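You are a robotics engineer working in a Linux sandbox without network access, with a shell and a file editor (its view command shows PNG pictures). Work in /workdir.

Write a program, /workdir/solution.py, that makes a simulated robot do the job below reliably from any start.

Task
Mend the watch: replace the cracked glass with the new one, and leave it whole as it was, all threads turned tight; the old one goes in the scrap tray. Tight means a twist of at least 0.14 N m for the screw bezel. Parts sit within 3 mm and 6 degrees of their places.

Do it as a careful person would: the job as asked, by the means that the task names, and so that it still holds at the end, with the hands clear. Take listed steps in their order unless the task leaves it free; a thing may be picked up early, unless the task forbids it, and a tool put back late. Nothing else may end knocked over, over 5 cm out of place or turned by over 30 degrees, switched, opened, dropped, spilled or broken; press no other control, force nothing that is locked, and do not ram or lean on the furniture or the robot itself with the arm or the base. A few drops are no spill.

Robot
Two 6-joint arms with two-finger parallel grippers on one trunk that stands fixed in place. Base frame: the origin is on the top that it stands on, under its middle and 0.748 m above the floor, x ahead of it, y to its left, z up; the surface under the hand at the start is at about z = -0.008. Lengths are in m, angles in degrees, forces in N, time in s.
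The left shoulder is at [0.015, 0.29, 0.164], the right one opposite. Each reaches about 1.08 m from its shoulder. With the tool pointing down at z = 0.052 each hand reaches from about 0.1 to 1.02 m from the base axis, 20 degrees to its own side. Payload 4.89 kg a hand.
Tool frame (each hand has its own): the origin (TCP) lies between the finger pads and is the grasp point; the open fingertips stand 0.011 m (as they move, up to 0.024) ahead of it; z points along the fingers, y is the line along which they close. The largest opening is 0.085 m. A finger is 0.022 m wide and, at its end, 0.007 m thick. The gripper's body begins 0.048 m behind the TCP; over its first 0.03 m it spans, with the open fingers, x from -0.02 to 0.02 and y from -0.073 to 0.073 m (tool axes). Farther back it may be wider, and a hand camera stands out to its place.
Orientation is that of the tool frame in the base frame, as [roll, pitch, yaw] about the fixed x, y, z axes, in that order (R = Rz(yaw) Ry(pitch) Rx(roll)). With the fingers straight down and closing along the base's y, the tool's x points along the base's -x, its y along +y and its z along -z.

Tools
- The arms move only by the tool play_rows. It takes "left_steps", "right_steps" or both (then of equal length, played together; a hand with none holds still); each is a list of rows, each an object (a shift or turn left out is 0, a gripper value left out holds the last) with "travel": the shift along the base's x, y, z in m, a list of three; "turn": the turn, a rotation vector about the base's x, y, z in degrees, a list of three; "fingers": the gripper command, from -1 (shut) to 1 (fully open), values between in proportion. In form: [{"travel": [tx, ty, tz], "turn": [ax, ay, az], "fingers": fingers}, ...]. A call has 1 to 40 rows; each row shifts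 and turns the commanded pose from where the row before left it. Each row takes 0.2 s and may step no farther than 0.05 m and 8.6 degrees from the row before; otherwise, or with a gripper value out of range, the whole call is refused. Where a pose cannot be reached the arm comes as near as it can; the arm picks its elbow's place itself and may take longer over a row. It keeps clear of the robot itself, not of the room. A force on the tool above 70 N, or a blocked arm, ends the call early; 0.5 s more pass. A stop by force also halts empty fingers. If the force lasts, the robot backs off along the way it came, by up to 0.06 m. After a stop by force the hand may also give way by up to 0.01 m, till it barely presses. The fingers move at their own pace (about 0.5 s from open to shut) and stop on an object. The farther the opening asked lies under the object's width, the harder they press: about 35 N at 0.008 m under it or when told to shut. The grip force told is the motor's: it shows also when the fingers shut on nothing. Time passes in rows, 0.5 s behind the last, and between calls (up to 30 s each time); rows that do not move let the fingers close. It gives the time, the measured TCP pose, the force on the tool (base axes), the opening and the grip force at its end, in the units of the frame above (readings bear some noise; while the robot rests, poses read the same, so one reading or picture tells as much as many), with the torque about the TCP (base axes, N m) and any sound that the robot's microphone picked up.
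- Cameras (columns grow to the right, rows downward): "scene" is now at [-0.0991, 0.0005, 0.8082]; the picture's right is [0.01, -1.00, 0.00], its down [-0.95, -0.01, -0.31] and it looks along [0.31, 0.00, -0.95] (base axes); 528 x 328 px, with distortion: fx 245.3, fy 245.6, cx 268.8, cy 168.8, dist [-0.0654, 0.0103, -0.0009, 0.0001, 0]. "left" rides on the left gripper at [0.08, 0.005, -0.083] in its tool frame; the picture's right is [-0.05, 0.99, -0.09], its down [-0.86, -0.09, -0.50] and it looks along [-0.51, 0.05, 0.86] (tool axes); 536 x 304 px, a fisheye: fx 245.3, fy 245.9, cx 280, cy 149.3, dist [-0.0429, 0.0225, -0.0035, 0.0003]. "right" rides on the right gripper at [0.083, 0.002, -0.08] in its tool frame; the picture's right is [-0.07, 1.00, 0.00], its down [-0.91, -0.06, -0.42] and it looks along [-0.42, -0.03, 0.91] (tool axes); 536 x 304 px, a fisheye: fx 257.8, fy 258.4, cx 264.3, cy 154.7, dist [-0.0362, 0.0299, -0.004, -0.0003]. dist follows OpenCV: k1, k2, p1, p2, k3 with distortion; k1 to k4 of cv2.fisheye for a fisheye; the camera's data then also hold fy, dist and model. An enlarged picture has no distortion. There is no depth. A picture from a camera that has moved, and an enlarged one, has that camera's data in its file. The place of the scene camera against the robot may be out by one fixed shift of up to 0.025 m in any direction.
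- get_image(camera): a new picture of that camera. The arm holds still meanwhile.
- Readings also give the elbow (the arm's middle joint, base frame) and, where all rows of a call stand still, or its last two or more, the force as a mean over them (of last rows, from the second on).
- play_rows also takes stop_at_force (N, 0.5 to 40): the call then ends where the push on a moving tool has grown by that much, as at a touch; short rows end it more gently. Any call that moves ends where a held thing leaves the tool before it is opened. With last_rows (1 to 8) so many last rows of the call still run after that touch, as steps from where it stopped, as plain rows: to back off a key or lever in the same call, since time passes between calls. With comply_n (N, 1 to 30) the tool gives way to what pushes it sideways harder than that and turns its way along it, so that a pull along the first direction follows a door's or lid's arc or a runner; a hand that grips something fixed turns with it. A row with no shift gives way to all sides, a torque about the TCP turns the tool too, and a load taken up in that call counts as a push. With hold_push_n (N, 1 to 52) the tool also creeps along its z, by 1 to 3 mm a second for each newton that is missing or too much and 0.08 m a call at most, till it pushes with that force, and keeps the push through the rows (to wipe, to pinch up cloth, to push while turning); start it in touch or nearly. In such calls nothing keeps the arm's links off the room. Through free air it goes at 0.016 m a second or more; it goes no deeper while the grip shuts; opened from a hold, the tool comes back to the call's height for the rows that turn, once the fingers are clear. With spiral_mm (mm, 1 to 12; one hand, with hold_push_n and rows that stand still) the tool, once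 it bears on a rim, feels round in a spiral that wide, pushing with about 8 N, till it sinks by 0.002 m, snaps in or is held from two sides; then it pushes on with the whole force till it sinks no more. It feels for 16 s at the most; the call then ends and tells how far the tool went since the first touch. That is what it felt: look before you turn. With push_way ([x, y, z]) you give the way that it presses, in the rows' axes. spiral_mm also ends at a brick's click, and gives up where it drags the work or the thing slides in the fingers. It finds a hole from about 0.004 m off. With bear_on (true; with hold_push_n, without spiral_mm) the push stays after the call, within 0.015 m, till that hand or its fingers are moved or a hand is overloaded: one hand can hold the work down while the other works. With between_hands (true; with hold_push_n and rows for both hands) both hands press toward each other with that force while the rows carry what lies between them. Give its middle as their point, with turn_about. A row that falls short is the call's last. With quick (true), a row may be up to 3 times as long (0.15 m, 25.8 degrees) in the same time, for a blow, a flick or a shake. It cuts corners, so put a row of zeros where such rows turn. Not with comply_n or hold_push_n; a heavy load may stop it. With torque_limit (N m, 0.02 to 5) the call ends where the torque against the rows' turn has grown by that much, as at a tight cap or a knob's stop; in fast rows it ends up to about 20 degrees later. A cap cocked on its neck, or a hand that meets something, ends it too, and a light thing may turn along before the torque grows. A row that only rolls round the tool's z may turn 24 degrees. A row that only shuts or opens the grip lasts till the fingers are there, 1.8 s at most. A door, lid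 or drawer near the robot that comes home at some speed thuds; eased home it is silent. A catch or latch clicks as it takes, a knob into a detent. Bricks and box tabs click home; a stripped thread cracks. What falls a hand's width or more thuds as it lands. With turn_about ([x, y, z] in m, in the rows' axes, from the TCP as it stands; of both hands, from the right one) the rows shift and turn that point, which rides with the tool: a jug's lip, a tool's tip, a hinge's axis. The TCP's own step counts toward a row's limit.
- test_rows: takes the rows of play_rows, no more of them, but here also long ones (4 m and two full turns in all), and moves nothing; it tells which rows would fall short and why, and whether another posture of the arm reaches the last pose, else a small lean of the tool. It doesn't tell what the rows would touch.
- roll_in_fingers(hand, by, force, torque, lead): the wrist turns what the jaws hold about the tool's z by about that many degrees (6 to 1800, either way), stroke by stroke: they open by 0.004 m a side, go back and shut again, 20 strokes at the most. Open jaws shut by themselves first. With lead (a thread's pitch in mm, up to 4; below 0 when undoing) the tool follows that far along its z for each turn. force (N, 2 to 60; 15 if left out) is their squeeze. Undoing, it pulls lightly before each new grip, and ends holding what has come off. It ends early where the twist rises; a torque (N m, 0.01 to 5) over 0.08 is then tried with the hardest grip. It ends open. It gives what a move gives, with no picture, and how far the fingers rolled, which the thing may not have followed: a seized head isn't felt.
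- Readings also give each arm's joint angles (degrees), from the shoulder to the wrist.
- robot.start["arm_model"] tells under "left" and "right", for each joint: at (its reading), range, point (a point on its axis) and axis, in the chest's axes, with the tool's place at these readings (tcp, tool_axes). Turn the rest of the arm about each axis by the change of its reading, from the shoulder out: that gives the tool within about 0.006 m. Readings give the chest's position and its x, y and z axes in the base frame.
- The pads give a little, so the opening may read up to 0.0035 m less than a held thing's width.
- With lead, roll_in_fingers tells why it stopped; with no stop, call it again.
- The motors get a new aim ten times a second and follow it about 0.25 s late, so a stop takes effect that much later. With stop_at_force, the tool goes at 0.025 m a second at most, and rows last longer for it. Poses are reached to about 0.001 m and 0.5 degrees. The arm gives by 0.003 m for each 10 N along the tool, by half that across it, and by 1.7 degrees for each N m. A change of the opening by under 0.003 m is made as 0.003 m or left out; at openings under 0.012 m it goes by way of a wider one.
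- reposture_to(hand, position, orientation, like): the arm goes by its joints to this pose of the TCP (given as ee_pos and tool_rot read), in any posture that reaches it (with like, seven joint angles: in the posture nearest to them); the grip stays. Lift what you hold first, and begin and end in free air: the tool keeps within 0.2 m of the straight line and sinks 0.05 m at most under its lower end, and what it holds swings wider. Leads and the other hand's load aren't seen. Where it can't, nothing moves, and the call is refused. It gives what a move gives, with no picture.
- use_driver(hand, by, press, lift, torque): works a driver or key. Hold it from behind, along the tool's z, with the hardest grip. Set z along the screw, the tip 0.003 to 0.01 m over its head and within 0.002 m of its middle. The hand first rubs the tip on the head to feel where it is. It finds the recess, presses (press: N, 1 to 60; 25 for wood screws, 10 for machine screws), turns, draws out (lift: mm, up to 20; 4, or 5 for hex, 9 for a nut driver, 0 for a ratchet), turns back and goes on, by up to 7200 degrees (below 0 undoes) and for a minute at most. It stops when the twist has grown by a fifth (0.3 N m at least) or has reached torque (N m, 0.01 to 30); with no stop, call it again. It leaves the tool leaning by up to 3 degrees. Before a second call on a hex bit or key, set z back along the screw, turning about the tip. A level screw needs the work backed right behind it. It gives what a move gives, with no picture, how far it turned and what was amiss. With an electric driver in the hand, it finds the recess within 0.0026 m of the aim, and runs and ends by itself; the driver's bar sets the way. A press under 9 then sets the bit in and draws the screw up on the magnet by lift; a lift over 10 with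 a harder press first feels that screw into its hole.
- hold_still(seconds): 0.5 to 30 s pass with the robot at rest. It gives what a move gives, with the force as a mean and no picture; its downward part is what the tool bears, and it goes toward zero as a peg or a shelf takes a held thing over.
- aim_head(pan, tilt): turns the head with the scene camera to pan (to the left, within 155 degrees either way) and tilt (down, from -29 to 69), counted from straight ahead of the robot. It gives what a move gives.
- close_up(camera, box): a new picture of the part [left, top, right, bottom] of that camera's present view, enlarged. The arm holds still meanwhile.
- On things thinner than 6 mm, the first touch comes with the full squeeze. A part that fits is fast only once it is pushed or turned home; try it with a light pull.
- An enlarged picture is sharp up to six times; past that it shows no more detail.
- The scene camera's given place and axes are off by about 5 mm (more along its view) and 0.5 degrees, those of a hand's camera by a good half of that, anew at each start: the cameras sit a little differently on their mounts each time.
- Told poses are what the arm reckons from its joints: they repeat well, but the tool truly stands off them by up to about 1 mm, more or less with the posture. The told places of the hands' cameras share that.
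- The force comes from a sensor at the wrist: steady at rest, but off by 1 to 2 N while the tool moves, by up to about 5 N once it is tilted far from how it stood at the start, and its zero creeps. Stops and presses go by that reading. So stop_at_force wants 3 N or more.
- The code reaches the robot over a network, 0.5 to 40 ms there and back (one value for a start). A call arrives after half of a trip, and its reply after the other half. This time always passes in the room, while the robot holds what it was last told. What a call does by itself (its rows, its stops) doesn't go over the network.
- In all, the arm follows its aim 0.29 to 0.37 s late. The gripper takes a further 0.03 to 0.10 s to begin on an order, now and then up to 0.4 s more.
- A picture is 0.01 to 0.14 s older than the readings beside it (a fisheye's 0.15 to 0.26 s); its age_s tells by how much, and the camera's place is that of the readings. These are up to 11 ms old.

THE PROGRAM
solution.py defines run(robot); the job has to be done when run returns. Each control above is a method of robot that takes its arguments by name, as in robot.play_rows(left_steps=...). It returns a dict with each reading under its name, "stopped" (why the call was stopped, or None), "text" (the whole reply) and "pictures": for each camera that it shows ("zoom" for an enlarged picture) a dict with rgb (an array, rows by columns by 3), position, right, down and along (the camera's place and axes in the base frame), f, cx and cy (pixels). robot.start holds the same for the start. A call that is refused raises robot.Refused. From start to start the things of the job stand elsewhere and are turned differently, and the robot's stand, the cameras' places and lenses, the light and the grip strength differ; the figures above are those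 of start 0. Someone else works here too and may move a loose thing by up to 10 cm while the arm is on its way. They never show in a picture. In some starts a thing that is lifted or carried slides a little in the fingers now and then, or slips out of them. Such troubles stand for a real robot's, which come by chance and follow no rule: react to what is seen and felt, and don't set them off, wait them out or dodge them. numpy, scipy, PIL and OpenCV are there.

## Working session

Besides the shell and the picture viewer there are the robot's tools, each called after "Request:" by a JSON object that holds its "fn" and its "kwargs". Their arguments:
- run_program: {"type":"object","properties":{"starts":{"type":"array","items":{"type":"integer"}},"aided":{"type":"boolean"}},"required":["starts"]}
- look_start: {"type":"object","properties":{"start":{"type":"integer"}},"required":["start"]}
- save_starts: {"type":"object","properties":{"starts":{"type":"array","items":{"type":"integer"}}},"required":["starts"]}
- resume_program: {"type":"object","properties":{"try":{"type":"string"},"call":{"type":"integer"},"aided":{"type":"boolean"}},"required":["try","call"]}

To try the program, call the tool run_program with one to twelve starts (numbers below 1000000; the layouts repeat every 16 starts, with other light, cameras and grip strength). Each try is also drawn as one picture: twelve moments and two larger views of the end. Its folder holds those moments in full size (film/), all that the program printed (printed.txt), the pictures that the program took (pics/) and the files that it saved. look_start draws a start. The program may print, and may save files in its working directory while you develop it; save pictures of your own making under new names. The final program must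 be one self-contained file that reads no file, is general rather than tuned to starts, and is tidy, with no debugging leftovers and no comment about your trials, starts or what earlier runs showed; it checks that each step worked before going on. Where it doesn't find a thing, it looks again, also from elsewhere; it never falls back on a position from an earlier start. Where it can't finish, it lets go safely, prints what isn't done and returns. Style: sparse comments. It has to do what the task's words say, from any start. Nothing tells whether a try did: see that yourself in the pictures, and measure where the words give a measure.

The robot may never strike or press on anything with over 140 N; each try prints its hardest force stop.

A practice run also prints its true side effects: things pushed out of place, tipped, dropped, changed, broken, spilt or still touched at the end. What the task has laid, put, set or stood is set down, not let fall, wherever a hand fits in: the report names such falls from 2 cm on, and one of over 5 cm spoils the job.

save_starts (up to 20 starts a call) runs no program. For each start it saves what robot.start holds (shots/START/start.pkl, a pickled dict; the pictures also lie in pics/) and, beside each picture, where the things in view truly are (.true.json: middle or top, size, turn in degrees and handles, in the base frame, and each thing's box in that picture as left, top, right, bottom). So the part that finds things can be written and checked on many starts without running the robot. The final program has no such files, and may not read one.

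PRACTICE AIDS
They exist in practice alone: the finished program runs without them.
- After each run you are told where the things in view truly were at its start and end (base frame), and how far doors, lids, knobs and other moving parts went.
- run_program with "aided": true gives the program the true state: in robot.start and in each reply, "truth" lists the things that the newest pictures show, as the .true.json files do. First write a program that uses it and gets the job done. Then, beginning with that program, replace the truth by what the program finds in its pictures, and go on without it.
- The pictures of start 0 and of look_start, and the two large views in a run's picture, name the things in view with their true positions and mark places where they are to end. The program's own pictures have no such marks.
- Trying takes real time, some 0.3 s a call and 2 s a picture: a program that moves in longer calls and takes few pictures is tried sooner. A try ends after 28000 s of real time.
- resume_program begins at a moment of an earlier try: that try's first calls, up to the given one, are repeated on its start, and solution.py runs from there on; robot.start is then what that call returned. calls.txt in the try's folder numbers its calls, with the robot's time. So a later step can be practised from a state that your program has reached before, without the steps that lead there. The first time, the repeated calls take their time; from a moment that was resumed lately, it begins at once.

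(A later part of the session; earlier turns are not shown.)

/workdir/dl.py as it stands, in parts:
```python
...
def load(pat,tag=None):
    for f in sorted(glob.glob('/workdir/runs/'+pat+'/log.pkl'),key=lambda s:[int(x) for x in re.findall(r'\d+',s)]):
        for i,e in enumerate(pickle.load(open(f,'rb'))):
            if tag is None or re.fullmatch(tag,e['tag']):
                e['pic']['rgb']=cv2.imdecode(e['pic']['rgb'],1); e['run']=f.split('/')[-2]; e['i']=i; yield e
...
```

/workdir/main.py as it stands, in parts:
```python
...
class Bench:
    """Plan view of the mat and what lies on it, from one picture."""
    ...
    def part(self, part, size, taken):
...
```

```bash
cd /workdir; sed -n 336,790p main.py
```

```text
            rise = size / 2 * (part.width * np.hypot(*axis[:2]) + part.height * abs(axis[2]))
            return at(spot[:2] + v[:2], self.bench_z + max(v[2], 0) + rise), axis * np.sign(axis[2])

        def misfit(v):
            centre, axis = pose(v)
            return -sum(silhouette(part, size, centre, axis, eye, rays) @ new for eye, rays, new in crops)

        limits = [(-0.024, 0.024)] * 2 + [(-0.01, 0.055)] + [(-1.7, 1.7)] * 2
        best = differential_evolution(misfit, limits, popsize=14, maxiter=45, tol=0.005, seed=seed, polish=False)
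        area = sum(silhouette(part, size, spot, UP, eye, rays).sum() for eye, rays, _ in crops)
        return -best.fun / max(area, 1), *pose(best.x)

    def find(self, room):
        """The part's centre and axis, or None."""
        spots = np.concatenate([self.points[::4, ::4].reshape(-1, 3) + dz * UP for dz in np.arange(-0.015, 0.04, 0.008)])
        spots = spots[(room.lookup(room.tall, spots[:, None]) > 0) | (room.from_watch(spots[:, None]) < 0.12)]
        merit = sum(np.sqrt(ndimage.map_coordinates(cv2.GaussianBlur(np.maximum(new, 0), (0, 0), 20), self.cells(eye, spots).T, order=1))
                    for eye, _, new in self.views)
        fits = []
        for tries in (3, 1, 1):
            spot = spots[merit.argmax()]
            merit[np.linalg.norm((spots - spot)[:, :2], axis=1) < 0.04] = 0
            fits += [self.fit(spot, seed) for seed in range(tries)]
        score, centre, axis = max(fits, key=lambda fit: fit[0])
        note("fallen", self.part.name, [round(float(f[0]), 2) for f in fits], (1e3 * centre).round(), axis.round(2))
        return (centre, axis) if score > 0.33 else None


# ---------------------------------------------------------------- moving

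class Hand:
    def __init__(self, robot, name, readings):
        self.robot, self.name, self.readings = robot, name, readings
        self.side = 1 if name == "left" else -1
        self.foot = np.array(readings["arm_model"][name]["point"][0][:2])
        self.held, self.snaps, self.tilt = None, 0, 0
        self.camera_shift, self.camera_turn = np.zeros(3), np.zeros(3)
        self.lens = None
        self.sync()

    def call(self, control, **arguments):
        reply = getattr(self.robot, control)(**arguments)
        self.readings.update(reply)
        self.snaps += any(line.startswith("heard") and "snap" in line for line in reply["text"].splitlines())
        return reply

    def reading(self, key):
        return np.array(self.readings[f"{self.name}_{key}"], float)

    @property
    def pos(self):
        return self.reading("ee_pos")

    @property
    def rot(self):
        return Rotation.from_euler("xyz", self.reading("tool_rot"), degrees=True)

    @property
    def opening(self):
        return float(self.reading("opening"))

    @property
    def yaw(self):
        return self.angles[2]

    def forearm(self, wrist):
        """Roughly where the forearm ends when the wrist is at these points."""
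        x, y = np.moveaxis(wrist[..., :2] - self.foot, -1, 0)
        pan = np.arctan2(y, x) + self.side * np.arcsin(0.134 / np.maximum(np.hypot(x, y), 0.134))
        back = -(0.09 - 0.127j * self.side) * np.exp(1j * pan)
        return np.stack([wrist[..., 0] + back.real, wrist[..., 1] + back.imag, 0 * pan + 0.26], -1)

    def sync(self):
        """Take the measured pose for the commanded one; the yaw is counted through, as the wrist turns."""
        joints, (roll, pitch, yaw) = self.reading("joint angles"), self.reading("tool_rot")
        rough = self.side * (180 + joints[-1] - joints[0])
        self.aim, self.angles = self.pos, np.array([roll % 360, pitch, yaw + 360 * round((rough - yaw) / 360)])

    def rows(self, way, step, swing=8):
        rows, here, angles = [], self.aim, self.angles
        for there, yaw, tilt in way:
            n = int(max(np.linalg.norm(there - here) / step, np.abs([180, tilt, yaw] - angles).sum() / swing)) + 1
            poses = Rotation.from_euler("xyz", np.linspace(angles, [180, tilt, yaw], n + 1), degrees=True)
            shifts = np.diff(np.linspace(here, there, n + 1).round(4), axis=0)
            turns = (poses[1:] * poses[:-1].inv()).as_rotvec(degrees=True)
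            rows += [{"travel": shift.tolist(), "turn": turn.tolist()} for shift, turn in zip(shifts, turns)]
            here, angles = there, np.array([180, tilt, yaw])
        return rows

    def play(self, rows, **options):
        return self.call("play_rows", **{f"{self.name}_steps": rows}, **options)

    def follow(self, way, step=0.04, **options):
        """Gives why the move was stopped, or None."""
        rows = self.rows(way, step)
        for first in range(0, len(rows), 40):
            stopped = self.play(rows[first:first + 40], **options)["stopped"]
            if stopped:
                break
        self.aim, yaw, self.tilt = way[-1]
        self.angles = np.array([180, self.tilt, yaw])
        if stopped or np.linalg.norm(self.pos - self.aim) > 0.003:
            self.sync()
        self.check_hold()
        return stopped

    def go(self, position, yaw, tilt=0, step=0.048):
        position = np.array(position, float)
        for _ in range(3):
            stopped = self.follow([Pose(position, yaw, tilt)], step)
            self.aim = self.pos + np.clip(self.aim - self.pos, -0.0007, 0.0007)
            if np.linalg.norm(self.pos - position) < 0.002:
                return
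            if stopped and "left the tool" not in stopped:
                break
        if np.linalg.norm(self.pos - position) > 0.004:
            raise Stuck(f"the {self.name} hand did not get to {position.round(3)} ({stopped or 'out of reach'})")

    def at_height(self, z):
        return Pose(at(self.aim, z), self.yaw, self.tilt)

    def to_height(self, z, step=0.02):
        self.go(*self.at_height(z), step)

    def reaches(self, way):
        return "every row is in reach" in self.robot.test_rows(**{f"{self.name}_steps": self.rows(way, 1, 90)})["text"]

    def feel_down(self, lowest, force=4.0, step=0.001):
        """Sink until something is touched; tells whether it was."""
        return bool(self.follow([self.at_height(lowest)], step, stop_at_force=force))

    def press(self, force):
        """Push down, giving way to the side, and ease off again. Gives the height reached."""
        self.play([{}] * 12, hold_push_n=force, comply_n=max(1, force / 8))
        self.sync()
        self.check_hold()
        low = self.pos[2]
        self.play([{"travel": [0, 0, 0.00018 * force]}] * 2)
        self.sync()
        return low

    def fingers(self, opening):
        self.play([{"fingers": float(np.clip(2 * opening / FULLY_OPEN - 1, -1, 1))}])

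    def grip(self, width, squeeze, leeway=0.002):
        self.fingers(width - squeeze)
        if abs(self.opening - width) < leeway:
            self.held = self.opening
        return self.held is not None

    def release(self, gap=0.012):
        width, self.held = self.held or self.opening, None
        self.fingers(width + gap)

    def check_hold(self):
        if self.held and self.opening < self.held - 0.0025:
            self.held = None
            raise Slipped

    def look(self, point=None, radius=None):
        """A picture from the hand's camera, enlarged round the point if one is given."""
        self.call("hold_still", seconds=0.5)
        rot, axes = self.rot, ("right", "down", "along")
        if point is None or self.lens is None:
            pic = self.robot.get_image(camera=self.name)["pictures"][self.name]
            self.lens = dict(pic, position=rot.inv().apply(pic["position"] - self.pos), **{a: rot.inv().apply(pic[a]) for a in axes})
        if point is not None:
            local = rot.inv().apply(point - self.pos) - self.camera_shift
            limits = np.array(self.lens["rgb"].shape[1::-1])
            half = min(self.lens["f"] * radius / np.linalg.norm(local - self.lens["position"]), limits.min() / 2)
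            middle = np.clip(project(self.lens, local), half, limits - half)
            box = [int(v) for v in (*(middle - half), *(middle + half))]
            pic = self.robot.close_up(camera=self.name, box=box)["pictures"]["zoom"]
        turn = Rotation.from_rotvec(rot.apply(self.camera_turn))
        return dict(pic, position=pic["position"] + rot.apply(self.camera_shift), **{a: turn.apply(pic[a]) for a in axes})

    def withdraw(self):
        self.to_height(max(self.aim[2], 0.38), 0.045)
        if abs(self.yaw) < 100:
            self.go([0.45, self.side * 0.35, 0.38], self.side * 100)
        self.go([0.35, self.side * 0.82, 0.38], self.side * 170)

    def enter(self):
        self.go([0.45, self.side * 0.35, 0.38], self.side * 100)
        self.go([0.22, 0, 0.38], 0)


# ---------------------------------------------------------------- the job

class Repair:
    LOOKOUTS = (((0.22, 0), 0.28, 0), ((0.2, 0.1), 0.2, 0), ((0.2, -0.1), 0.2, 0), ((0.22, 0), 0.28, 90), ((0.24, 0), 0.28, 170))
    VANTAGES = (((0.16, 0.02), 150), ((0.25, -0.08), 0), ((0.25, 0.18), 0))

    def __init__(self, robot):
        self.robot = robot
        readings = dict(robot.start)
        self.hand, self.spare = Hand(robot, "left", readings), Hand(robot, "right", readings)
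        self.bench_z, self.top = -0.005, 0.05
        self.watch = self.size = self.room = self.tray = None
        self.origin = self.pics_before = self.room_before = None
        self.places, self.levels, self.misses = {}, {}, []

    # geometry and getting about

    @property
    def hover(self):
        return self.top + 0.04

    def seat(self, part):
        return self.top - (WATCH_HEIGHT - part.seat) * self.size

    def hang(self, part):
        """How far the foot of the held part lies under the TCP."""
        return tip_length(part.width * self.size) + part.bite

    def span(self, part):
        return 2 * part.outline[0][0] * self.size + 0.014

    def route(self, xy, z, yaw, tilt=0):
        """Poses that lead up, across and down to the place, or None if it is out of reach."""
        hand = self.hand
        start, end = max(hand.aim[2], min(z, self.hover)), max(z, min(hand.aim[2], self.hover + 0.02 * bool(hand.held)))
        rise = [hand.at_height(start)] * int(start > hand.aim[2] + 0.001)
        rise += [Pose(at(hand.aim, start), hand.yaw)] * int(abs(hand.tilt) > 20)
        arrive = [Pose(at(xy, end), yaw)] * int(abs(tilt) > 20) + [Pose(at(xy, end), yaw, tilt)]
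        arrive += [Pose(at(xy, z), yaw, tilt)] * int(z < end - 0.001)
        for detour in ([], [Pose(at((0.2, (hand.aim[1] + xy[1]) / 4), min(start, end)), yaw)]):
            if hand.reaches(rise + detour + arrive):
                return rise + detour + arrive
        return None

    def travel(self, xy, z, yaw, tilt=0):
        way = self.route(xy, z, yaw, tilt)
        if way is None:
            raise Stuck(f"{at(xy, z).round(3)} is out of reach")
        for pose in way:
            self.hand.go(*pose, 0.025 if self.hand.held else 0.035)

    def rise(self, extra=0.0, step=0.02):
        """Up to hover; where the other arm is in the way, slantwise away from it."""
        hand, z = self.hand, self.hover + extra
        hand.follow([hand.at_height(z)], step)
        if not hand.reaches([hand.at_height(z + 0.002)]):
            hand.go(at(hand.aim + [0.01, hand.side * 0.04, 0], z), hand.yaw, step=0.02)
        hand.to_height(z)

    def choose_yaw(self, xy, cost, tilt=0):
        """The cheapest yaw in reach, shunning those at which a grip has missed here."""
        def total(yaw):
            missed = sum(np.linalg.norm(where[:2] - xy[:2]) < 0.012 and abs((yaw - how + 90) % 180 - 90) < 20 for where, how in self.misses)
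            return cost(yaw) + 0.015 * missed + 2e-5 * abs(yaw - self.hand.yaw * bool(self.hand.held))

        yaws = sorted(self.hand.side * np.arange(-30, 286, 15), key=total)
        return next((yaw for yaw in yaws if self.route(xy, self.bench_z + 0.018, yaw, tilt)), None)

    def roomy_yaw(self, part, xy):
        return self.choose_yaw(xy, lambda yaw: -min(self.room.for_hand(xy, self.span(part), yaw), 0.007))

    def change_hands(self):
        self.travel(*self.LOOKOUTS[0])
        self.hand.withdraw()
        self.hand, self.spare = self.spare, self.hand
        self.hand.enter()

    def touch(self, xy, expected, margin, opening=0.04):
        """Height at which the fingertips meet something, or -inf."""
        hand, tip = self.hand, tip_length(opening)
        hand.fingers(opening)
        self.travel(xy, expected + margin + tip, 0)
        z = hand.pos[2] - tip if hand.feel_down(expected - margin + tip) else -np.inf
        self.rise()
        return z

    # finding things

    def search(self, find, height=0.0):
        """Look over the bench, from one place after another, until find gives something."""
        hand, views = self.hand, []
        for xy, z, yaw in self.LOOKOUTS:
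            pose = xy, self.hover if hand.held else z, hand.side * yaw
            if not self.route(*pose):
                continue
            self.travel(*pose)
            if not hand.held:
                hand.fingers(0.02)
            pic = hand.look()
            views.append(Bench(pic, self.bench_z))
            self.room = Room(views, hand, self.watch)
            found = find(Bench(pic, self.bench_z + height) if height else views[-1])
            if found is not None:
                return found
        return None

    def survey(self, find, name, height=0.0):
        found = self.search(find, height)
        if found is None:
            raise Stuck(f"cannot find {name}")
        return found

    def find_watch(self):
        for hand in (self.hand, self.spare):
            hand.to_height(0.38, 0.045)
        for hand in sorted((self.hand, self.spare), key=lambda h: -h.side * h.aim[1]):
            hand.withdraw()
        self.hand.enter()
        self.watch = self.survey(Bench.watch, "the watch")
        if self.watch[1] < 0:
            self.change_hands()

    def measure_watch(self):
        """Fit the watch's place and size, and the camera's mounting, to several views and a touch."""
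        hand = self.hand
        guess, views = at(self.watch, self.bench_z + 0.05), []
        for ahead, height, yaw in ((0.02, 0.11, 0), (0, 0.05, 0), (0, 0.05, 85), (0.03, 0.07, 170), (0.03, 0.12, 120),
                                   (0.02, 0.08, 50), (0.04, 0.06, 20), (0.03, 0.09, -25), (0.05, 0.1, 70)):
            pose = guess[:2] + [ahead, 0], guess[2] + height, hand.side * yaw
            if len(views) < 5 and self.route(*pose):
                self.travel(*pose)
                pic = hand.look(guess, 0.04 if views else 0.06)
                ring = fit_enamel(pic, guess, 0.025)
                if ring:
                    views.append((pic["position"], hand.rot, *ring))
                    guess = np.mean([view[2] for view in views], 0)
        if len(views) < 3:
            raise Stuck("cannot make out the lid")

        def misfit(v, top):
            errors = [v[4:7] / 0.004, v[7:] / 0.004, [0 if top is None else (v[2] - top) / 0.0002]]
            for eye, rot, centre, radius in views:
                ray = Rotation.from_rotvec(rot.apply(v[7:])).apply(centre - eye)
                eye = eye + rot.apply(v[4:7])
                scale = (v[2] - eye[2]) / ray[2]
                errors += [(eye + scale * ray - v[:3])[:2] / 0.00015, [(scale * radius - v[3]) / 0.0001]]
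            return np.concatenate(errors)

        v = least_squares(misfit, np.r_[guess, 0.018, np.zeros(6)], x_scale=1e-3, args=(None,)).x
        self.top = v[2]
        top = self.touch(v[:2], v[2], 0.016)
        if not np.isfinite(top):
            raise Stuck("cannot feel the lid")
        v = least_squares(misfit, v, x_scale=1e-3, args=(top,)).x
        self.watch, self.top, self.size = v[:2], top, v[3] / ENAMEL_RADIUS
        hand.camera_shift, hand.camera_turn = v[4:7], v[7:]
        self.bench_z = top - WATCH_HEIGHT * self.size
        felt = self.touch(self.free_spot(LID), self.bench_z, 0.008)
        if abs(felt - self.bench_z) < 0.003:
            self.bench_z = felt
        self.places = dict.fromkeys((LID, BEZEL, RING, OLD_GLASS), self.watch)

    def best_spot(self, part, grips):
        """A clear place near the watch where the part can be handled at each (yaw, tilt), or None."""
        room = self.room
        spots = room.points[::4, ::4].reshape(-1, 2)
        clear = np.min([room.lookup(room.low, spots[:, None]) - self.span(part) / 2,
                        room.from_watch(spots[:, None]) - BOW_REACH - self.span(part) / 2]
                       + [room.for_hand(spots, self.span(part) + 0.004, *grip) for grip in grips], 0)
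        merit = np.minimum(clear, 0.022) - 0.06 * room.from_watch(spots[:, None]) - 0.04 * np.linalg.norm(spots - [0.22, 0], axis=1)
        merit[clear < 0.004] = -np.inf
        while np.isfinite(merit.max()):
            spot = spots[merit.argmax()]
            if all(self.route(spot - pointing_down(*grip).apply(back * UP)[:2], self.bench_z + 0.018, *grip)
                   for grip in grips for back in {0, 0.09 * bool(grip[1])}):
                return spot
            merit[np.linalg.norm(spots - spot, axis=1) < 0.025] = -np.inf
        return None

    def free_spot(self, part, grips=((0, 0),)):
        return self.survey(lambda _: self.best_spot(part, grips), f"a free place for the {part.name}")

    def leaning_spot(self, part, *tilts):
        """A free place and a grip for each tilt. The hand leans away from its shoulder, which keeps the forearm high."""
        def find(_):
            for heading in (0, -20, 20, -40, -65, -90):
                grips = [(self.hand.side * (heading + (270 if tilt > 0 else 90)), tilt) for tilt in tilts]
                spot = self.best_spot(part, [(0, 0)] + grips)
                if spot is not None:
                    return spot, *grips
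            return None

        return self.survey(find, f"room to turn the {part.name} over")

    def snapshots(self):
        """Pictures of the watch's surroundings from fixed places."""
        hand, pics = self.hand, []
        for (x, y), yaw in self.VANTAGES:
            self.travel((x, hand.side * y), 0.27, hand.side * yaw)
            hand.fingers(0.02)
            pics.append(hand.look(at(self.watch + [0.02, -hand.side * 0.06], self.bench_z), 0.22))
        return pics

    def find_on_mat(self, part):
        taken = [xy for other, xy in self.places.items() if other != part]
        return self.search(lambda view: view.part(part, self.size, [self.watch, *taken]))

    def locate(self, part, attempt):
        """Where to take the lost part from. One that does not lie flat is first moved to the open mat."""
        place = None if attempt % 2 else self.find_on_mat(part)
        if place is not None:
            return place
        was = at(self.origin, (self.seat(part) if self.origin is self.watch else self.bench_z) + part.height * self.size / 2)
        found = Changes(zip(self.pics_before, self.snapshots()), part, self.size, self.bench_z, was).find(self.room_before)
        if found is None or np.linalg.norm(found[0][:2] - self.watch) < 0.005:
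            return self.watch
        return self.rescue(part, *found)

    def askew(self, part):
        """Whether the held part is off its place between the fingers."""
        hand = self.hand
        foot = hand.pos - self.hang(part) * UP
        seen, score = fit_part(hand.look(foot + 0.005 * UP, 0.04), part, self.size, foot, 0.01)
        note("in hand", part.name, (1e3 * (seen - foot)).round(1), round(float(score), 2))
        return score < 0.35 or np.linalg.norm(seen - foot) > 0.0023

    # handling

    def straddle(self, part, xy, yaw, foot):
        z = foot + self.hang(part)
        self.hand.fingers(self.span(part))
        self.travel(xy, z + 0.018, yaw)
        return not self.hand.feel_down(z)

    def grasp(self, part, xy, yaw, foot, leeway=0.002):
        hand = self.hand
        if self.straddle(part, xy, yaw, foot) and hand.grip(part.width * self.size, 0.01 if part in (LID, BEZEL) else 0.006, leeway):
            return True
        self.misses += [(xy, yaw)] * (xy is not self.watch)
        hand.fingers(self.span(part))
        self.rise()
        return False

    def pick(self, part, xy):
        """Take a part up from the bench; tells whether it is held."""
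        hand, guess = self.hand, at(xy, self.bench_z)
        yaw = self.roomy_yaw(part, xy)
        if yaw is None:
            self.places[part] = self.rescue(part, guess + part.height * self.size / 2 * UP, UP)
            return False
        hand.fingers(FULLY_OPEN)
        self.travel(xy, self.hover, yaw)
        pic = hand.look(guess, 0.05)
        foot, score = fit_part(pic, part, self.size, guess, 0.012)
        top, reverse = fit_part(pic, upside_down(part), self.size, guess, 0.012)
        note("on bench", part.name, foot.round(4), round(float(score), 2), round(float(reverse), 2))
        if part == OLD_GLASS and score > 0.4:
            if cracked(pic, foot + part.height * self.size * UP):
                return self.grasp(part, foot, yaw, self.bench_z, leeway=0.006)
            self.places[GLASS] = foot[:2]
            return False
        if part != RING and reverse > max(score - 0.03, 0.42):
            self.turn_over(part, top, yaw)
            return False
        return score > 0.4 and self.grasp(part, foot, yaw, self.bench_z)

    def carry(self, part, xy, yaw=None):
        hand = self.hand
```

```bash
cd /workdir; cat devtail.py exp_slip.py tr.sh mk.py ed.py t8.py; ls runs | tail -15
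```

```text
# ======== development wrapper
import pickle, sys, traceback
class _Proxy:
    def __init__(s, r):
        s._r = r; s.start = r.start; s.Refused = r.Refused; s.log = []; s.truth = {}; s.st = dict(r.start); s.n = 0; s.f = open('trace.txt', 'w'); s.job = None; s.last = {}
    def __getattr__(s, name):
        fn = getattr(s._r, name)
        def call(**k):
            fr = sys._getframe(1); stack = []; part = None
            while fr:
                if isinstance(fr.f_locals.get('self'), Repair):
                    stack.append(fr.f_code.co_name); s.job = fr.f_locals['self']
                    if part is None and isinstance(fr.f_locals.get('part'), Part): part = fr.f_locals['part'].name
                fr = fr.f_back
            tag = '/'.join(stack[::-1])
            r = fn(**k); s.n += 1
            s.st.update({a: b for a, b in r.items() if a != 'pictures'})
            for t in r.get('truth') or []: s.truth[t['name']] = t
            h = k.get('hand') or ('left' if 'left_steps' in k else 'right' if 'right_steps' in k else s.job.hand.name)
            j = s.job
            for c, p in (r.get('pictures') or {}).items():
                q = dict(p); q['rgb'] = cv2.imencode('.png', p['rgb'])[1]
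                H = j.hand
                s.log.append(dict(tag=tag + ':' + c, part=part, n=s.n, pic=q, truth=dict(s.truth), hand=h, pos=np.array(s.st[h + '_ee_pos']), rot=s.st[h + '_tool_rot'], op=s.st[h + '_opening'],
                                  cal=(H.camera_shift, H.camera_turn), size=j.size, top=j.top, bench=j.bench_z, watch=j.watch))
            if name == 'test_rows':
                if 'every row is in reach' not in r['text']: print(s.n, tag, 'TEST', r['text'][:160].replace('\n', ' '), file=s.f)
                return r
            known = ('clock', 'left_', 'right_', 'chest', 'head', 'truth')
            extra = [l[:220] for l in r['text'].split('\n') if l and not l.startswith(known) and 'joints allow' not in l and 'as much as was asked' not in l]
            if name in ('get_image', 'close_up'):
                print(s.n, tag, name, file=s.f)
            elif name != 'hold_still' or extra:
                print(s.n, tag, name[:4], {a: b for a, b in k.items() if 'steps' not in a and a != 'hand'} or '', 't%.0f' % s.st['clock'], h[0], (np.array(s.st[h + '_ee_pos']) * 1e3).round(1).tolist(), s.st[h + '_tool_rot'], 'F', s.st[h + '_force'], 'Tz', s.st[h + '_ft_torque'][2],
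                      'op', round(s.st[h + '_opening'] * 1e3, 1), s.st[h + '_finger_force'], 'STOP' if r['stopped'] else '', extra or '', file=s.f)
            for nm in ('watch lid', 'screw bezel', 'sealing ring', 'cracked glass', 'new glass', 'scrap tray', 'leaflet'):
                t = s.truth.get(nm)
                if t:
                    v = ([round(x * 1e3) for x in t.get('centre', t.get('top'))], t.get('tilt'))
                    if v != s.last.get(nm): print('        >', nm, *v, t['yaw'], file=s.f)
                    s.last[nm] = v
            s.f.flush()
            return r
        return call
_P = []
def note(*a):
    print('    ##', *a, file=_P[0].f)
    if str(a[0]).isupper(): print(a[0][0], *[str(x)[:3] for x in a[1:]], end=' ')
_run = run
def run(robot):
    p = _Proxy(robot); _P.append(p)
    try:
        (globals().get('_experiment') or _run)(p)
    except Exception:
        print(traceback.format_exc()[-220:]); print(traceback.format_exc(), file=p.f)
    finally:
        pickle.dump(p.log, open('log.pkl', 'wb'))
        j = p.job
        print('watch', j.watch, 'top', j.top, 'bench', j.bench_z, 'size', j.size, file=p.f); p.f.close()
def _experiment(p):
    TN = {'lid':'watch lid','bezel':'screw bezel','ring':'sealing ring'}
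    rng = np.random.default_rng(int(abs(p.start['left_ee_pos'][0])*1e4) + int(p.start['pictures']['left']['rgb'].sum()) % 1000)
    travel, move, locate = Repair.travel, Repair.move, Repair.locate
    armed = []
    def t_move(j, part, deliver):
        armed[:] = [part] if rng.random() < 0.55 else []
        move(j, part, deliver)
    def t_travel(j, xy, z, yaw, tilt=0):
        h = j.hand
        if armed and h.held:
            part = armed.pop(); a, b = h.aim[:2], np.array(xy)[:2]; L = np.linalg.norm(b-a); u = (b-a)/L
            d = rng.uniform(0.003, 0.075)
            if part == OLD_GLASS and rng.random() < 0.5: d = L - rng.uniform(0, 0.08)
            s = d if np.linalg.norm(a-j.watch) < 0.02 else L-d
            h.go(at(a+u*max(s-0.015, -0.01), z), h.yaw)
            w = h.opening
            h.play([{'travel': at(u*0.015,0).tolist()}, {'travel': at(u*0.01,0).tolist(), 'fingers': 2*(w+0.008)/FULLY_OPEN-1}]); h.sync()
            h.fingers(w-0.006); print('|', part.name[:3], round(d*1e3), end=' '); note('injected', part.name)
            h.check_hold()
        travel(j, xy, z, yaw, tilt)
    find = Changes.find
    def t_find(c, room):
        r = find(c, room); t = p.truth[TN.get(c.part.name, c.part.name)]
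        print('F%s' % t['tilt'], None if r is None else round(1e3*np.linalg.norm(r[0]-t['centre'])), end=' ')
        return r
    turn = Repair.turn_over
    def t_turn(*a):
        print('flip', end=' '); turn(*a)
    Repair.travel, Repair.move, Changes.find, Repair.turn_over = t_travel, t_move, t_find, t_turn
    _run(p)
#!/bin/bash
# tr.sh RUN PATTERN BEFORE AFTER
grep -v "TEST\|get_image\|close_up" runs/$1/trace.txt | grep -m${5:-1} -B$3 -A$4 -- "$2" | sed -E 's#^([0-9]+) ([^ ]*/)?([^ /]*/[^ /]*) #\1 \3 #; s/\{.stop_at_force.: /{/; s/Tz [-0-9.]* //; s/ play / /; s/; the commanded.*//; s/stopped in row//; s/\[-?1[78][0-9]\.[0-9], (-?[0-9.]+, -?[0-9.]+)\] F/[\1] F/' | cut -c1-${6:-170}
"""python mk.py RUN  -> solution.py = main + devtail + job state of RUN + exp.py"""
import sys,pickle,numpy as np
L=pickle.load(open(f'/workdir/runs/{sys.argv[1]}/log.pkl','rb')); e=L[-1]
head=f'''

def _job(p):
    p.start.setdefault('arm_model', dict(left=dict(point=[[0.06,0.42]]), right=dict(point=[[0.06,-0.42]])))
    j = Repair(p); p.job = j
    if j.hand.name != {e['hand']!r}: j.hand, j.spare = j.spare, j.hand
    j.watch = np.array({e['watch'].tolist()}); j.top = {float(e['top'])}; j.bench_z = {float(e['bench'])}; j.size = {float(e['size'])}
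    j.hand.camera_shift = np.array({e['cal'][0].tolist()}); j.hand.camera_turn = np.array({e['cal'][1].tolist()})
    return j
'''
open('/workdir/solution.py','w').write(open('/workdir/main.py').read()+open('/workdir/devtail.py').read()+head+open('/workdir/exp.py').read())
class Ed:
    def __init__(s,f='/workdir/main.py'): s.f=f; s.s=open(f).read()
    def between(s,a,b,new):
        assert s.s.count(a)==1,(a,s.s.count(a))
        i=s.s.index(a); j=s.s.index(b,i) if b else len(s.s); s.s=s.s[:i]+new+s.s[j:]
    def sub(s,a,b):
        assert s.s.count(a)==1,(a,s.s.count(a)); s.s=s.s.replace(a,b)
    def save(s): compile(s.s,s.f,'exec'); open(s.f,'w').write(s.s)
from dl import *
import sys
es=[e for e in load(sys.argv[1],sys.argv[2])]
print(len(es), es[0]['pic']['rgb'].shape)
sheet([e['pic']['rgb'].copy() for e in es],int(sys.argv[3]),sc=float(sys.argv[4]),labels=[e['run'][4:]+' '+e['tag'][-25:] for e in es])
045_start7
045_start8
045_start9
046_start0
046_start1
046_start11
046_start2
046_start7
046_start8
047_start1
047_start11
047_start12
047_start13
047_start4
047_start8
```

```bash
cd /workdir; sed -n 285,336p main.py; ./tr.sh 047_start11 "injected" 3 40 1 200
```

```text
def novelty(before, after, points):
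    """From 1 where something new shows to -1 where nothing does."""
    old, new = (tones(sample(pic, points, 1.0)) * np.float32([1, 1, 0.4]) for pic in (before, after))
    seen = ndimage.binary_erosion(np.minimum(old, new)[..., 2] > 0.4 * np.log(9), iterations=2)
    new -= np.median((new - old)[seen], 0)
    kernel = cv2.getStructuringElement(cv2.MORPH_CROSS, (3, 3))
    change = np.linalg.norm(new - np.clip(new, cv2.erode(old, kernel), cv2.dilate(old, kernel)), axis=-1)
    off_mat = np.linalg.norm((new - np.median(new[seen], 0))[..., :2], axis=-1)
    return seen * (2 * np.clip(np.minimum(change / 0.05 - 0.5, off_mat / 0.03 - 1), 0, 1) - 1)


def silhouette(part, size, centre, axis, eye, rays):
    """How surely each ray meets the part, taken as a short tube."""
    rel, half = eye - centre, part.height * size / 2
    slope, level = rays @ axis + 1e-9, rel @ axis
    a, b, c = 1 - slope ** 2, rays @ rel - slope * level, rel @ rel - level ** 2
    ends = (-half * np.sign(slope) - level) / slope, (half * np.sign(slope) - level) / slope
    nearest, first, last = (np.sqrt(np.abs(a * t * t + 2 * b * t + c)) for t in (np.clip(-b / (a + 1e-9), *ends), *ends))
    depth = np.minimum(part.width * size / 2 - nearest, np.maximum(first, last) - part.hole * size)
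    return np.clip(depth / 0.002 + 0.6, 0, 1)


class Changes:
    """What has appeared on the bench between pairs of pictures, leaving out the place where the part was."""
    CELL = 0.001

    def __init__(self, pairs, part, size, bench_z, was):
        self.part, self.size, self.bench_z = part, size, bench_z
        self.points = level_grid([0.17, 0, bench_z + 0.02], 0.23, 0.33, self.CELL)
        self.views = []
        for before, after in pairs:
            eye = after["position"]
            rays = (self.points - eye) / np.linalg.norm(self.points - eye, axis=-1, keepdims=True)
            vacated = ndimage.maximum_filter(silhouette(part, size, was, UP, eye, rays), 5)
            self.views.append((eye, rays, novelty(before, after, self.points) * (1 - vacated)))

    def cells(self, eye, places):
        corner = self.points[0, 0]
        return ((eye + (places - eye) * (eye[2] - corner[2]) / (eye[2] - places[..., 2:]) - corner) / self.CELL)[..., :2]

    def fit(self, spot, seed):
        part, size, crops = self.part, self.size, []
        for eye, rays, new in self.views:
            i, j = np.maximum(self.cells(eye, spot).astype(int) - 56, 0)
            window = np.s_[i:i + 112:2, j:j + 112:2]
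            crops.append((eye, rays[window].reshape(-1, 3), new[window].ravel()))

        def pose(v):
            axis = Rotation.from_rotvec([*v[3:], 0]).apply(UP)
            rise = size / 2 * (part.width * np.hypot(*axis[:2]) + part.height * abs(axis[2]))
        > cracked glass [204, -71, 37] 0 97.0
110 park/carry  t125 r [182.4, -43.1, 72.1] [-0.1, 0.3] F [1.5, -0.7, 0.4] op 47.7 0.1  
        > watch lid [184, -44, 32] 48 79.0
    ## injected lid
    ## SLIPPED lid
111 move/let_go  t126 r [182.4, -43.1, 72.1] [-0.1, 0.3] F [1.4, -0.9, 0.5] op 67.6 0.2  
112 let_go/rise  t127 r [182.3, -43.2, 84.8] [-0.1, 0.3] F [1.1, -0.5, -0.4] op 67.6 0.1  
114 let_go/rise  t128 r [182.4, -43.2, 84.7] [-0.1, 0.3] F [0.7, -0.7, -0.6] op 67.6 0.1  
117 search/travel  t130 r [220.0, 0.3, 280.1] [-0.2, 0.3] F [1.0, -0.2, -0.4] op 67.6 0.0  
118 find_on_mat/search  t131 r [220.0, 0.4, 280.0] [-0.1, -0.1] F [0.9, -0.7, -1.0] op 20.1 0.0  
        > screw bezel [204, -70, 36] 0 97.0
167 search/travel  t133 r [220.0, 0.3, 280.0] [-0.1, -0.1] F [1.0, -0.4, -0.7] op 20.1 0.1  
168 survey/search  t134 r [219.9, 0.4, 280.0] [-0.1, -0.1] F [0.7, -0.3, -1.0] op 20.1 0.0  
398 retire  t140 r [219.9, 0.4, 280.0] [-0.1, -0.1] F [0.8, -0.4, -0.7] op 31.9 0.0  
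399 retire  t141 r [220.0, 0.3, 280.0] [0.2, -0.1] F [0.8, -0.2, -0.8] op 31.9 0.1  
watch [ 0.20409426 -0.07056985] top 0.04448540340383777 bench -0.0023145965961622293 size 0.05405764813543482
```

```bash
cd /workdir; cat dl.py; cat > t15.py <<'E'
from dl import *
import main as M
M.note=lambda *a: print('  ##',*a)
es=load('047_start11','find_on_mat')
for e in es: print(e['n'],e['tag'])
e=es[-1]
B=M.Bench(e['pic'],e['bench'])
print(B.part(M.LID,e['size'],[e['watch']]))
for k,t in e['truth'].items(): print(k,t.get('centre',t.get('top')))
cv2.imwrite('pics/a.png',cv2.resize(e['pic']['rgb'][...,::-1],None,fx=2,fy=2))
E
python t15.py
```

```text
import pickle,glob,cv2,numpy as np,re
def load(pat,tag=None):
    for f in sorted(glob.glob('/workdir/runs/'+pat+'/log.pkl'),key=lambda s:[int(x) for x in re.findall(r'\d+',s)]):
        for i,e in enumerate(pickle.load(open(f,'rb'))):
            if tag is None or re.fullmatch(tag,e['tag']):
                e['pic']['rgb']=cv2.imdecode(e['pic']['rgb'],1); e['run']=f.split('/')[-2]; e['i']=i; yield e
def sheet(ims,cols,out='/workdir/pics/a.png',sc=1.0,labels=None):
    ims=[cv2.cvtColor(i,cv2.COLOR_GRAY2RGB) if i.ndim==2 else i for i in ims]
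    ims=[cv2.resize(i,None,fx=sc,fy=sc,interpolation=cv2.INTER_AREA) for i in ims]
    H=max(i.shape[0] for i in ims);W=max(i.shape[1] for i in ims)
    m=np.zeros((H*((len(ims)+cols-1)//cols),W*cols,3),np.uint8)
    for j,i in enumerate(ims):
        if labels: cv2.putText(i,str(labels[j]),(2,12),0,0.42,(0,0,0),3); cv2.putText(i,str(labels[j]),(2,12),0,0.42,(255,255,0),1)
        m[j//cols*H:j//cols*H+i.shape[0],j%cols*W:j%cols*W+i.shape[1]]=i
    cv2.imwrite(out,m[...,::-1])
from scipy.spatial.transform import Rotation
def cal(e):
    rot=Rotation.from_euler('xyz',e['rot'],degrees=True); pic=e['pic']
    turn=Rotation.from_rotvec(rot.apply(e['cal'][1]))
    return dict(pic,position=pic['position']+rot.apply(e['cal'][0]),**{a:turn.apply(pic[a]) for a in ('right','down','along')})
TN={'lid':'watch lid','bezel':'screw bezel','ring':'sealing ring','new glass':'new glass','cracked glass':'cracked glass'}Traceback (most recent call last):
  File "/workdir/t15.py", line 6, in <module>
    e=es[-1]
      ~~^^^^
TypeError: 'generator' object is not subscriptable
```

View /workdir/pics/a.png

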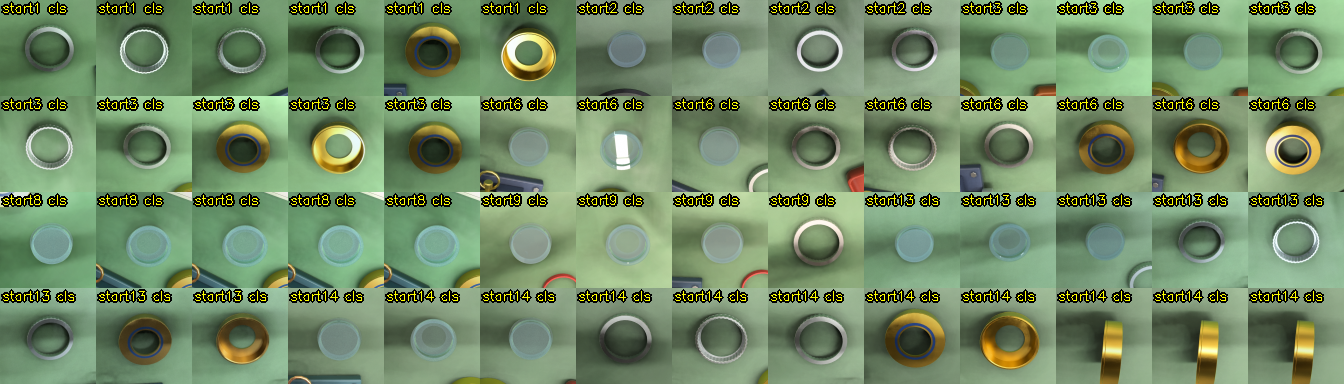

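```bash
cd /workdir; sed -i "s/es=load('047_start11','find_on_mat')/es=list(load('047_start11','.*find_on_mat.*'))/" t15.py; python t15.py
```

```text
76 find_glass/find_on_mat/search:right
120 set_aside/move/locate/find_on_mat/search:right
[-0.01801202  0.34745253]
new glass [0.257, 0.044, 0.004]
sealing ring [0.204, -0.07, 0.036]
watch lid [0.184, -0.044, 0.032]
cracked glass [0.204, -0.071, 0.037]
scrap tray [0.163, 0.232, 0.008]
leaflet [-0.171, -0.037, 0.129]
screw bezel [0.204, -0.07, 0.036]
```

View /workdir/pics/a.png

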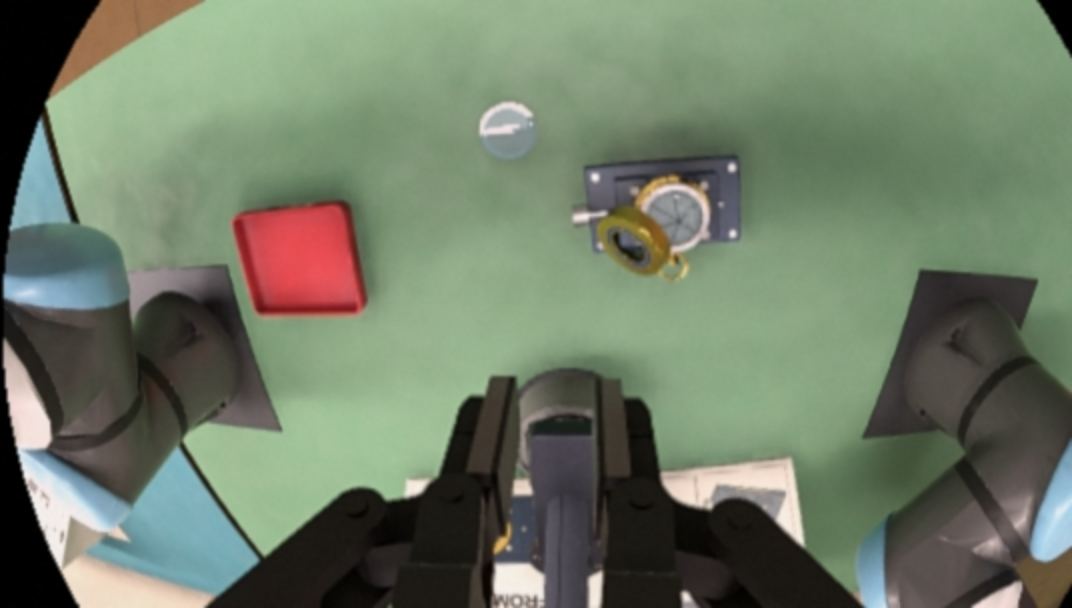

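```bash
cd /workdir; grep -v "TEST\|get_image\|close_up\|snapshots\|search" runs/047_start8/trace.txt | grep -A60 "injected ring" | sed -E 's#^([0-9]+) ([^ ]*/)?([^ /]*/[^ /]*) #\1 \3 #; s/\{.stop_at_force.: /{/; s/Tz [-0-9.]* //; s/ play / /; s/; the commanded.*//; s/stopped in row//; s/\[-?1[78][0-9]\.[0-9], (-?[0-9.]+, -?[0-9.]+)\] F/[\1] F/' | cut -c1-160 | head -70; tail -1 runs/047_start8/trace.txt
```

```text
    ## injected ring
    ## SLIPPED ring
501 move/let_go  t498 l [177.3, 125.1, 70.9] [0.0, 10.0] F [0.3, -0.3, 1.1] op 61.6 0.1  
502 let_go/rise  t499 l [177.0, 125.4, 85.4] [-0.1, 10.0] F [0.7, 0.3, -0.2] op 61.6 0.0  
504 let_go/rise  t500 l [177.0, 125.5, 85.3] [0.0, 10.0] F [0.6, 0.7, -0.2] op 61.6 0.1  
    ## fallen ring [0.9, 0.9, 0.9, 0.56, 0.44] [164. 118.  23.] [ 0.46 -0.6   0.65]
602 rescue/seize  t547 l [200.3, 99.8, 199.9] [-0.1, 0.2] F [1.3, -0.4, 1.0] op 66.4 0.0  
604 seize/travel  t551 l [163.8, 118.0, 85.4] [0.1, 135.3] F [1.2, -0.4, 1.2] op 66.4 0.0  
605 seize/travel  t552 l [163.7, 118.8, 74.9] [0.0, 135.3] F [1.3, 0.2, 1.3] op 66.4 0.0  
606 rescue/seize {4.0} t557 l [164.4, 117.9, 43.5] [0.0, 135.4] F [0.9, -0.1, 2.0] op 66.4 0.4 STOP 
    ## seize stopped 3.9
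607 rescue/seize  t558 l [164.0, 118.0, 51.6] [-0.2, 135.3] F [0.6, -0.1, 0.7] op 66.4 0.0  
608 rescue/seize  t559 l [164.3, 117.8, 53.2] [-0.2, 135.4] F [0.2, -0.2, 4.0] op 39.2 2.1 STOP ['stops so far: 1, the hardest at 70 N', ' 1 (left hand): the fo
    ## SLIPPED ring
609 move/let_go  t560 l [164.3, 117.8, 52.1] [-0.2, 135.4] F [0.6, -0.6, 1.0] op 58.9 0.1  ['stops so far: 1, the hardest at 70 N']
610 let_go/rise  t561 l [164.1, 117.8, 86.0] [-0.2, 135.4] F [1.1, 0.1, -0.1] op 59.1 0.0  ['stops so far: 1, the hardest at 70 N']
612 let_go/rise  t562 l [164.1, 117.8, 85.8] [-0.2, 135.4] F [1.0, 0.3, 0.0] op 59.1 0.1  ['stops so far: 1, the hardest at 70 N']
    ## fallen ring [0.91, 0.9, 0.91, 0.61, 0.44] [163. 117.  23.] [ 0.34 -0.63  0.7 ]
684 rescue/seize  t588 l [199.7, 99.9, 200.6] [-0.2, 0.2] F [0.7, -0.9, 1.1] op 66.4 0.1  ['stops so far: 1, the hardest at 70 N']
686 seize/travel  t592 l [163.3, 116.8, 85.3] [0.0, 105.0] F [0.2, -0.1, 0.8] op 66.4 0.0  ['stops so far: 1, the hardest at 70 N']
687 seize/travel  t592 l [163.1, 117.7, 75.4] [0.0, 104.9] F [1.5, -0.5, 0.2] op 66.4 0.2  ['stops so far: 1, the hardest at 70 N']
688 rescue/seize {4.0} t598 l [163.2, 116.8, 40.4] [0.1, 105.0] F [0.8, -0.1, 1.4] op 66.4 0.1  ['stops so far: 1, the hardest at 70 N']
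689 rescue/seize  t599 l [160.4, 113.8, 42.3] [0.2, 105.6] F [-10.4, -11.1, 5.4] op 40.5 7.6  ['stops so far: 1, the hardest at 70 N']
        > sealing ring [179, 106, 27] 94 -91.0
        > cracked glass [135, 149, 37] 0 -80.0
    ## SLIPPED ring
690 move/let_go  t601 l [160.4, 113.6, 42.3] [0.3, 105.8] F [0.7, -0.2, 0.7] op 60.5 0.0  ['stops so far: 1, the hardest at 70 N']
        > sealing ring [185, 106, 27] 107 -136.0
691 let_go/rise  t602 l [162.8, 117.3, 85.1] [0.0, 105.0] F [0.9, -0.1, 0.1] op 60.5 0.2  ['stops so far: 1, the hardest at 70 N']
        > sealing ring [212, 125, -3] 179 -139.0
693 let_go/rise  t603 l [162.8, 117.2, 85.1] [-0.1, 105.0] F [0.8, 0.0, 0.5] op 60.5 0.1  ['stops so far: 1, the hardest at 70 N']
        > sealing ring [212, 125, -3] 180 -139.0
701 move/pick  t610 l [220.0, 0.1, 280.3] [-0.1, -0.1] F [0.6, 0.5, 0.8] op 84.8 0.0  ['stops so far: 1, the hardest at 70 N']
703 pick/travel  t612 l [210.6, 125.2, 85.7] [0.0, -0.1] F [1.0, 0.0, 1.4] op 84.8 0.1  ['stops so far: 1, the hardest at 70 N']
704 move/pick hold {'seconds': 0.5} t613 l [210.6, 125.3, 85.9] [-0.1, -0.1] F [1.3, -0.5, 1.4] op 84.8 0.0  ['stops so far: 1, the hardest at 70 N']
    ## on bench ring [ 0.212   0.1251 -0.0067] 0.81 0.88
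706 grasp/straddle  t615 l [210.6, 125.3, 85.9] [-0.1, -0.1] F [1.0, -0.3, 1.0] op 62.9 0.1  ['stops so far: 1, the hardest at 70 N']
708 straddle/travel  t616 l [211.6, 125.5, 85.8] [-0.1, -0.1] F [0.4, -0.6, 0.7] op 62.9 0.1  ['stops so far: 1, the hardest at 70 N']
709 straddle/travel  t617 l [211.9, 125.5, 33.6] [0.0, -0.1] F [0.7, 0.6, 0.7] op 62.9 0.0  ['stops so far: 1, the hardest at 70 N']
710 grasp/straddle {4.0} t621 l [211.5, 124.6, 16.0] [-0.1, -0.1] F [0.9, -0.1, 1.0] op 62.9 0.0  ['stops so far: 1, the hardest at 70 N']
711 pick/grasp  t622 l [212.6, 124.9, 16.4] [-0.1, -0.1] F [1.4, 0.3, 4.4] op 48.1 20.9  ['stops so far: 1, the hardest at 70 N']
713 park/carry  t624 l [211.2, 125.4, 71.9] [-0.1, -0.1] F [0.3, 0.2, 0.7] op 48.1 20.0  ['stops so far: 1, the hardest at 70 N']
        > sealing ring [211, 126, 52] 180 -140.0
715 carry/travel  t628 l [230.0, 96.6, 71.9] [-0.2, 134.9] F [0.3, -0.6, 0.7] op 48.1 20.4  ['stops so far: 1, the hardest at 70 N']
        > sealing ring [230, 96, 52] 180 -5.0
716 park/lower {4.0} t631 l [230.1, 96.3, 35.6] [-0.2, 134.7] F [1.2, -0.6, 1.6] op 48.1 20.0  ['stops so far: 1, the hardest at 70 N']
        > sealing ring [230, 96, 16] 180 -5.0
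717 park/lower {3.5} t636 l [229.9, 95.9, 16.5] [-0.2, 134.7] F [1.3, -0.6, 1.2] op 48.1 20.5 STOP ['stops so far: 1, the hardest at 70 N']
        > sealing ring [230, 96, -3] 180 -5.0
718 park/let_go  t637 l [229.9, 95.9, 16.4] [-0.2, 134.7] F [1.2, -0.6, 1.2] op 59.9 0.1  ['stops so far: 1, the hardest at 70 N']
719 let_go/rise  t639 l [229.1, 96.1, 85.3] [0.3, 134.7] F [0.8, -0.3, 0.6] op 59.9 0.1  ['stops so far: 1, the hardest at 70 N']
721 let_go/rise  t640 l [229.1, 96.1, 85.1] [0.2, 134.7] F [0.9, -0.5, 0.6] op 59.9 0.0  ['stops so far: 1, the hardest at 70 N']
743 grasp/straddle  t664 l [249.9, 180.1, 269.6] [0.0, 0.5] F [1.3, -0.6, 0.9] op 62.1 0.0  ['stops so far: 1, the hardest at 70 N']
745 straddle/travel  t666 l [135.3, 148.4, 84.6] [0.0, 0.5] F [1.2, -0.5, 1.4] op 62.1 0.0  ['stops so far: 1, the hardest at 70 N']
746 straddle/travel  t667 l [135.2, 149.1, 73.3] [0.1, 0.4] F [1.5, 0.2, 1.8] op 62.1 0.0  ['stops so far: 1, the hardest at 70 N']
747 grasp/straddle {4.0} t671 l [136.1, 148.2, 55.1] [0.0, 0.5] F [1.0, -0.6, 0.6] op 62.1 0.0  ['stops so far: 1, the hardest at 70 N']
748 lift_glass/grasp  t672 l [136.0, 148.2, 55.2] [0.0, 0.4] F [1.4, -0.3, 0.5] op 42.4 20.6  ['stops so far: 1, the hardest at 70 N']
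        > cracked glass [135, 148, 37] 0 -80.0
749 move/lift_glass  t674 l [135.8, 148.1, 61.8] [0.0, 0.4] F [1.2, 0.1, 0.4] op 42.4 20.1  ['stops so far: 1, the hardest at 70 N']
        > cracked glass [135, 148, 43] 0 -80.0
751 put_in_tray/carry  t675 l [135.8, 148.1, 65.9] [0.0, 0.4] F [1.1, -0.7, 0.3] op 42.4 20.4  ['stops so far: 1, the hardest at 70 N']
--
    ## injected ring
    ## SLIPPED ring
1157 move/let_go  t1084 l [153.0, 138.9, 70.8] [0.0, -14.9] F [1.9, -0.7, 1.3] op 61.6 0.0  ['stops so far: 1, the hardest at 70 N']
1158 let_go/rise  t1085 l [153.2, 138.7, 85.3] [0.0, -14.9] F [1.7, -0.3, 1.1] op 61.6 0.0  ['stops so far: 1, the hardest at 70 N']
1160 let_go/rise  t1086 l [153.3, 138.6, 85.4] [0.0, -14.9] F [1.6, -0.6, 1.0] op 61.6 0.0  ['stops so far: 1, the hardest at 70 N']
    ## fallen ring [1.04, 1.04, 1.04, 0.86, 0.69] [159. 116.  25.] [ 0.46 -0.64  0.62]
1217 rescue/seize  t1130 l [219.9, -0.2, 280.5] [0.0, 0.0] F [1.2, -0.3, 0.7] op 66.4 0.0  ['stops so far: 1, the hardest at 70 N']
1219 seize/travel  t1132 l [157.8, 116.3, 85.4] [0.0, -14.7] F [1.4, -0.4, 1.9] op 66.4 0.0  ['stops so far: 1, the hardest at 70 N']
watch [0.13543585 0.14832426] top 0.045185403403837775 bench -0.0067145965961622305 size 0.060386760352792994
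```

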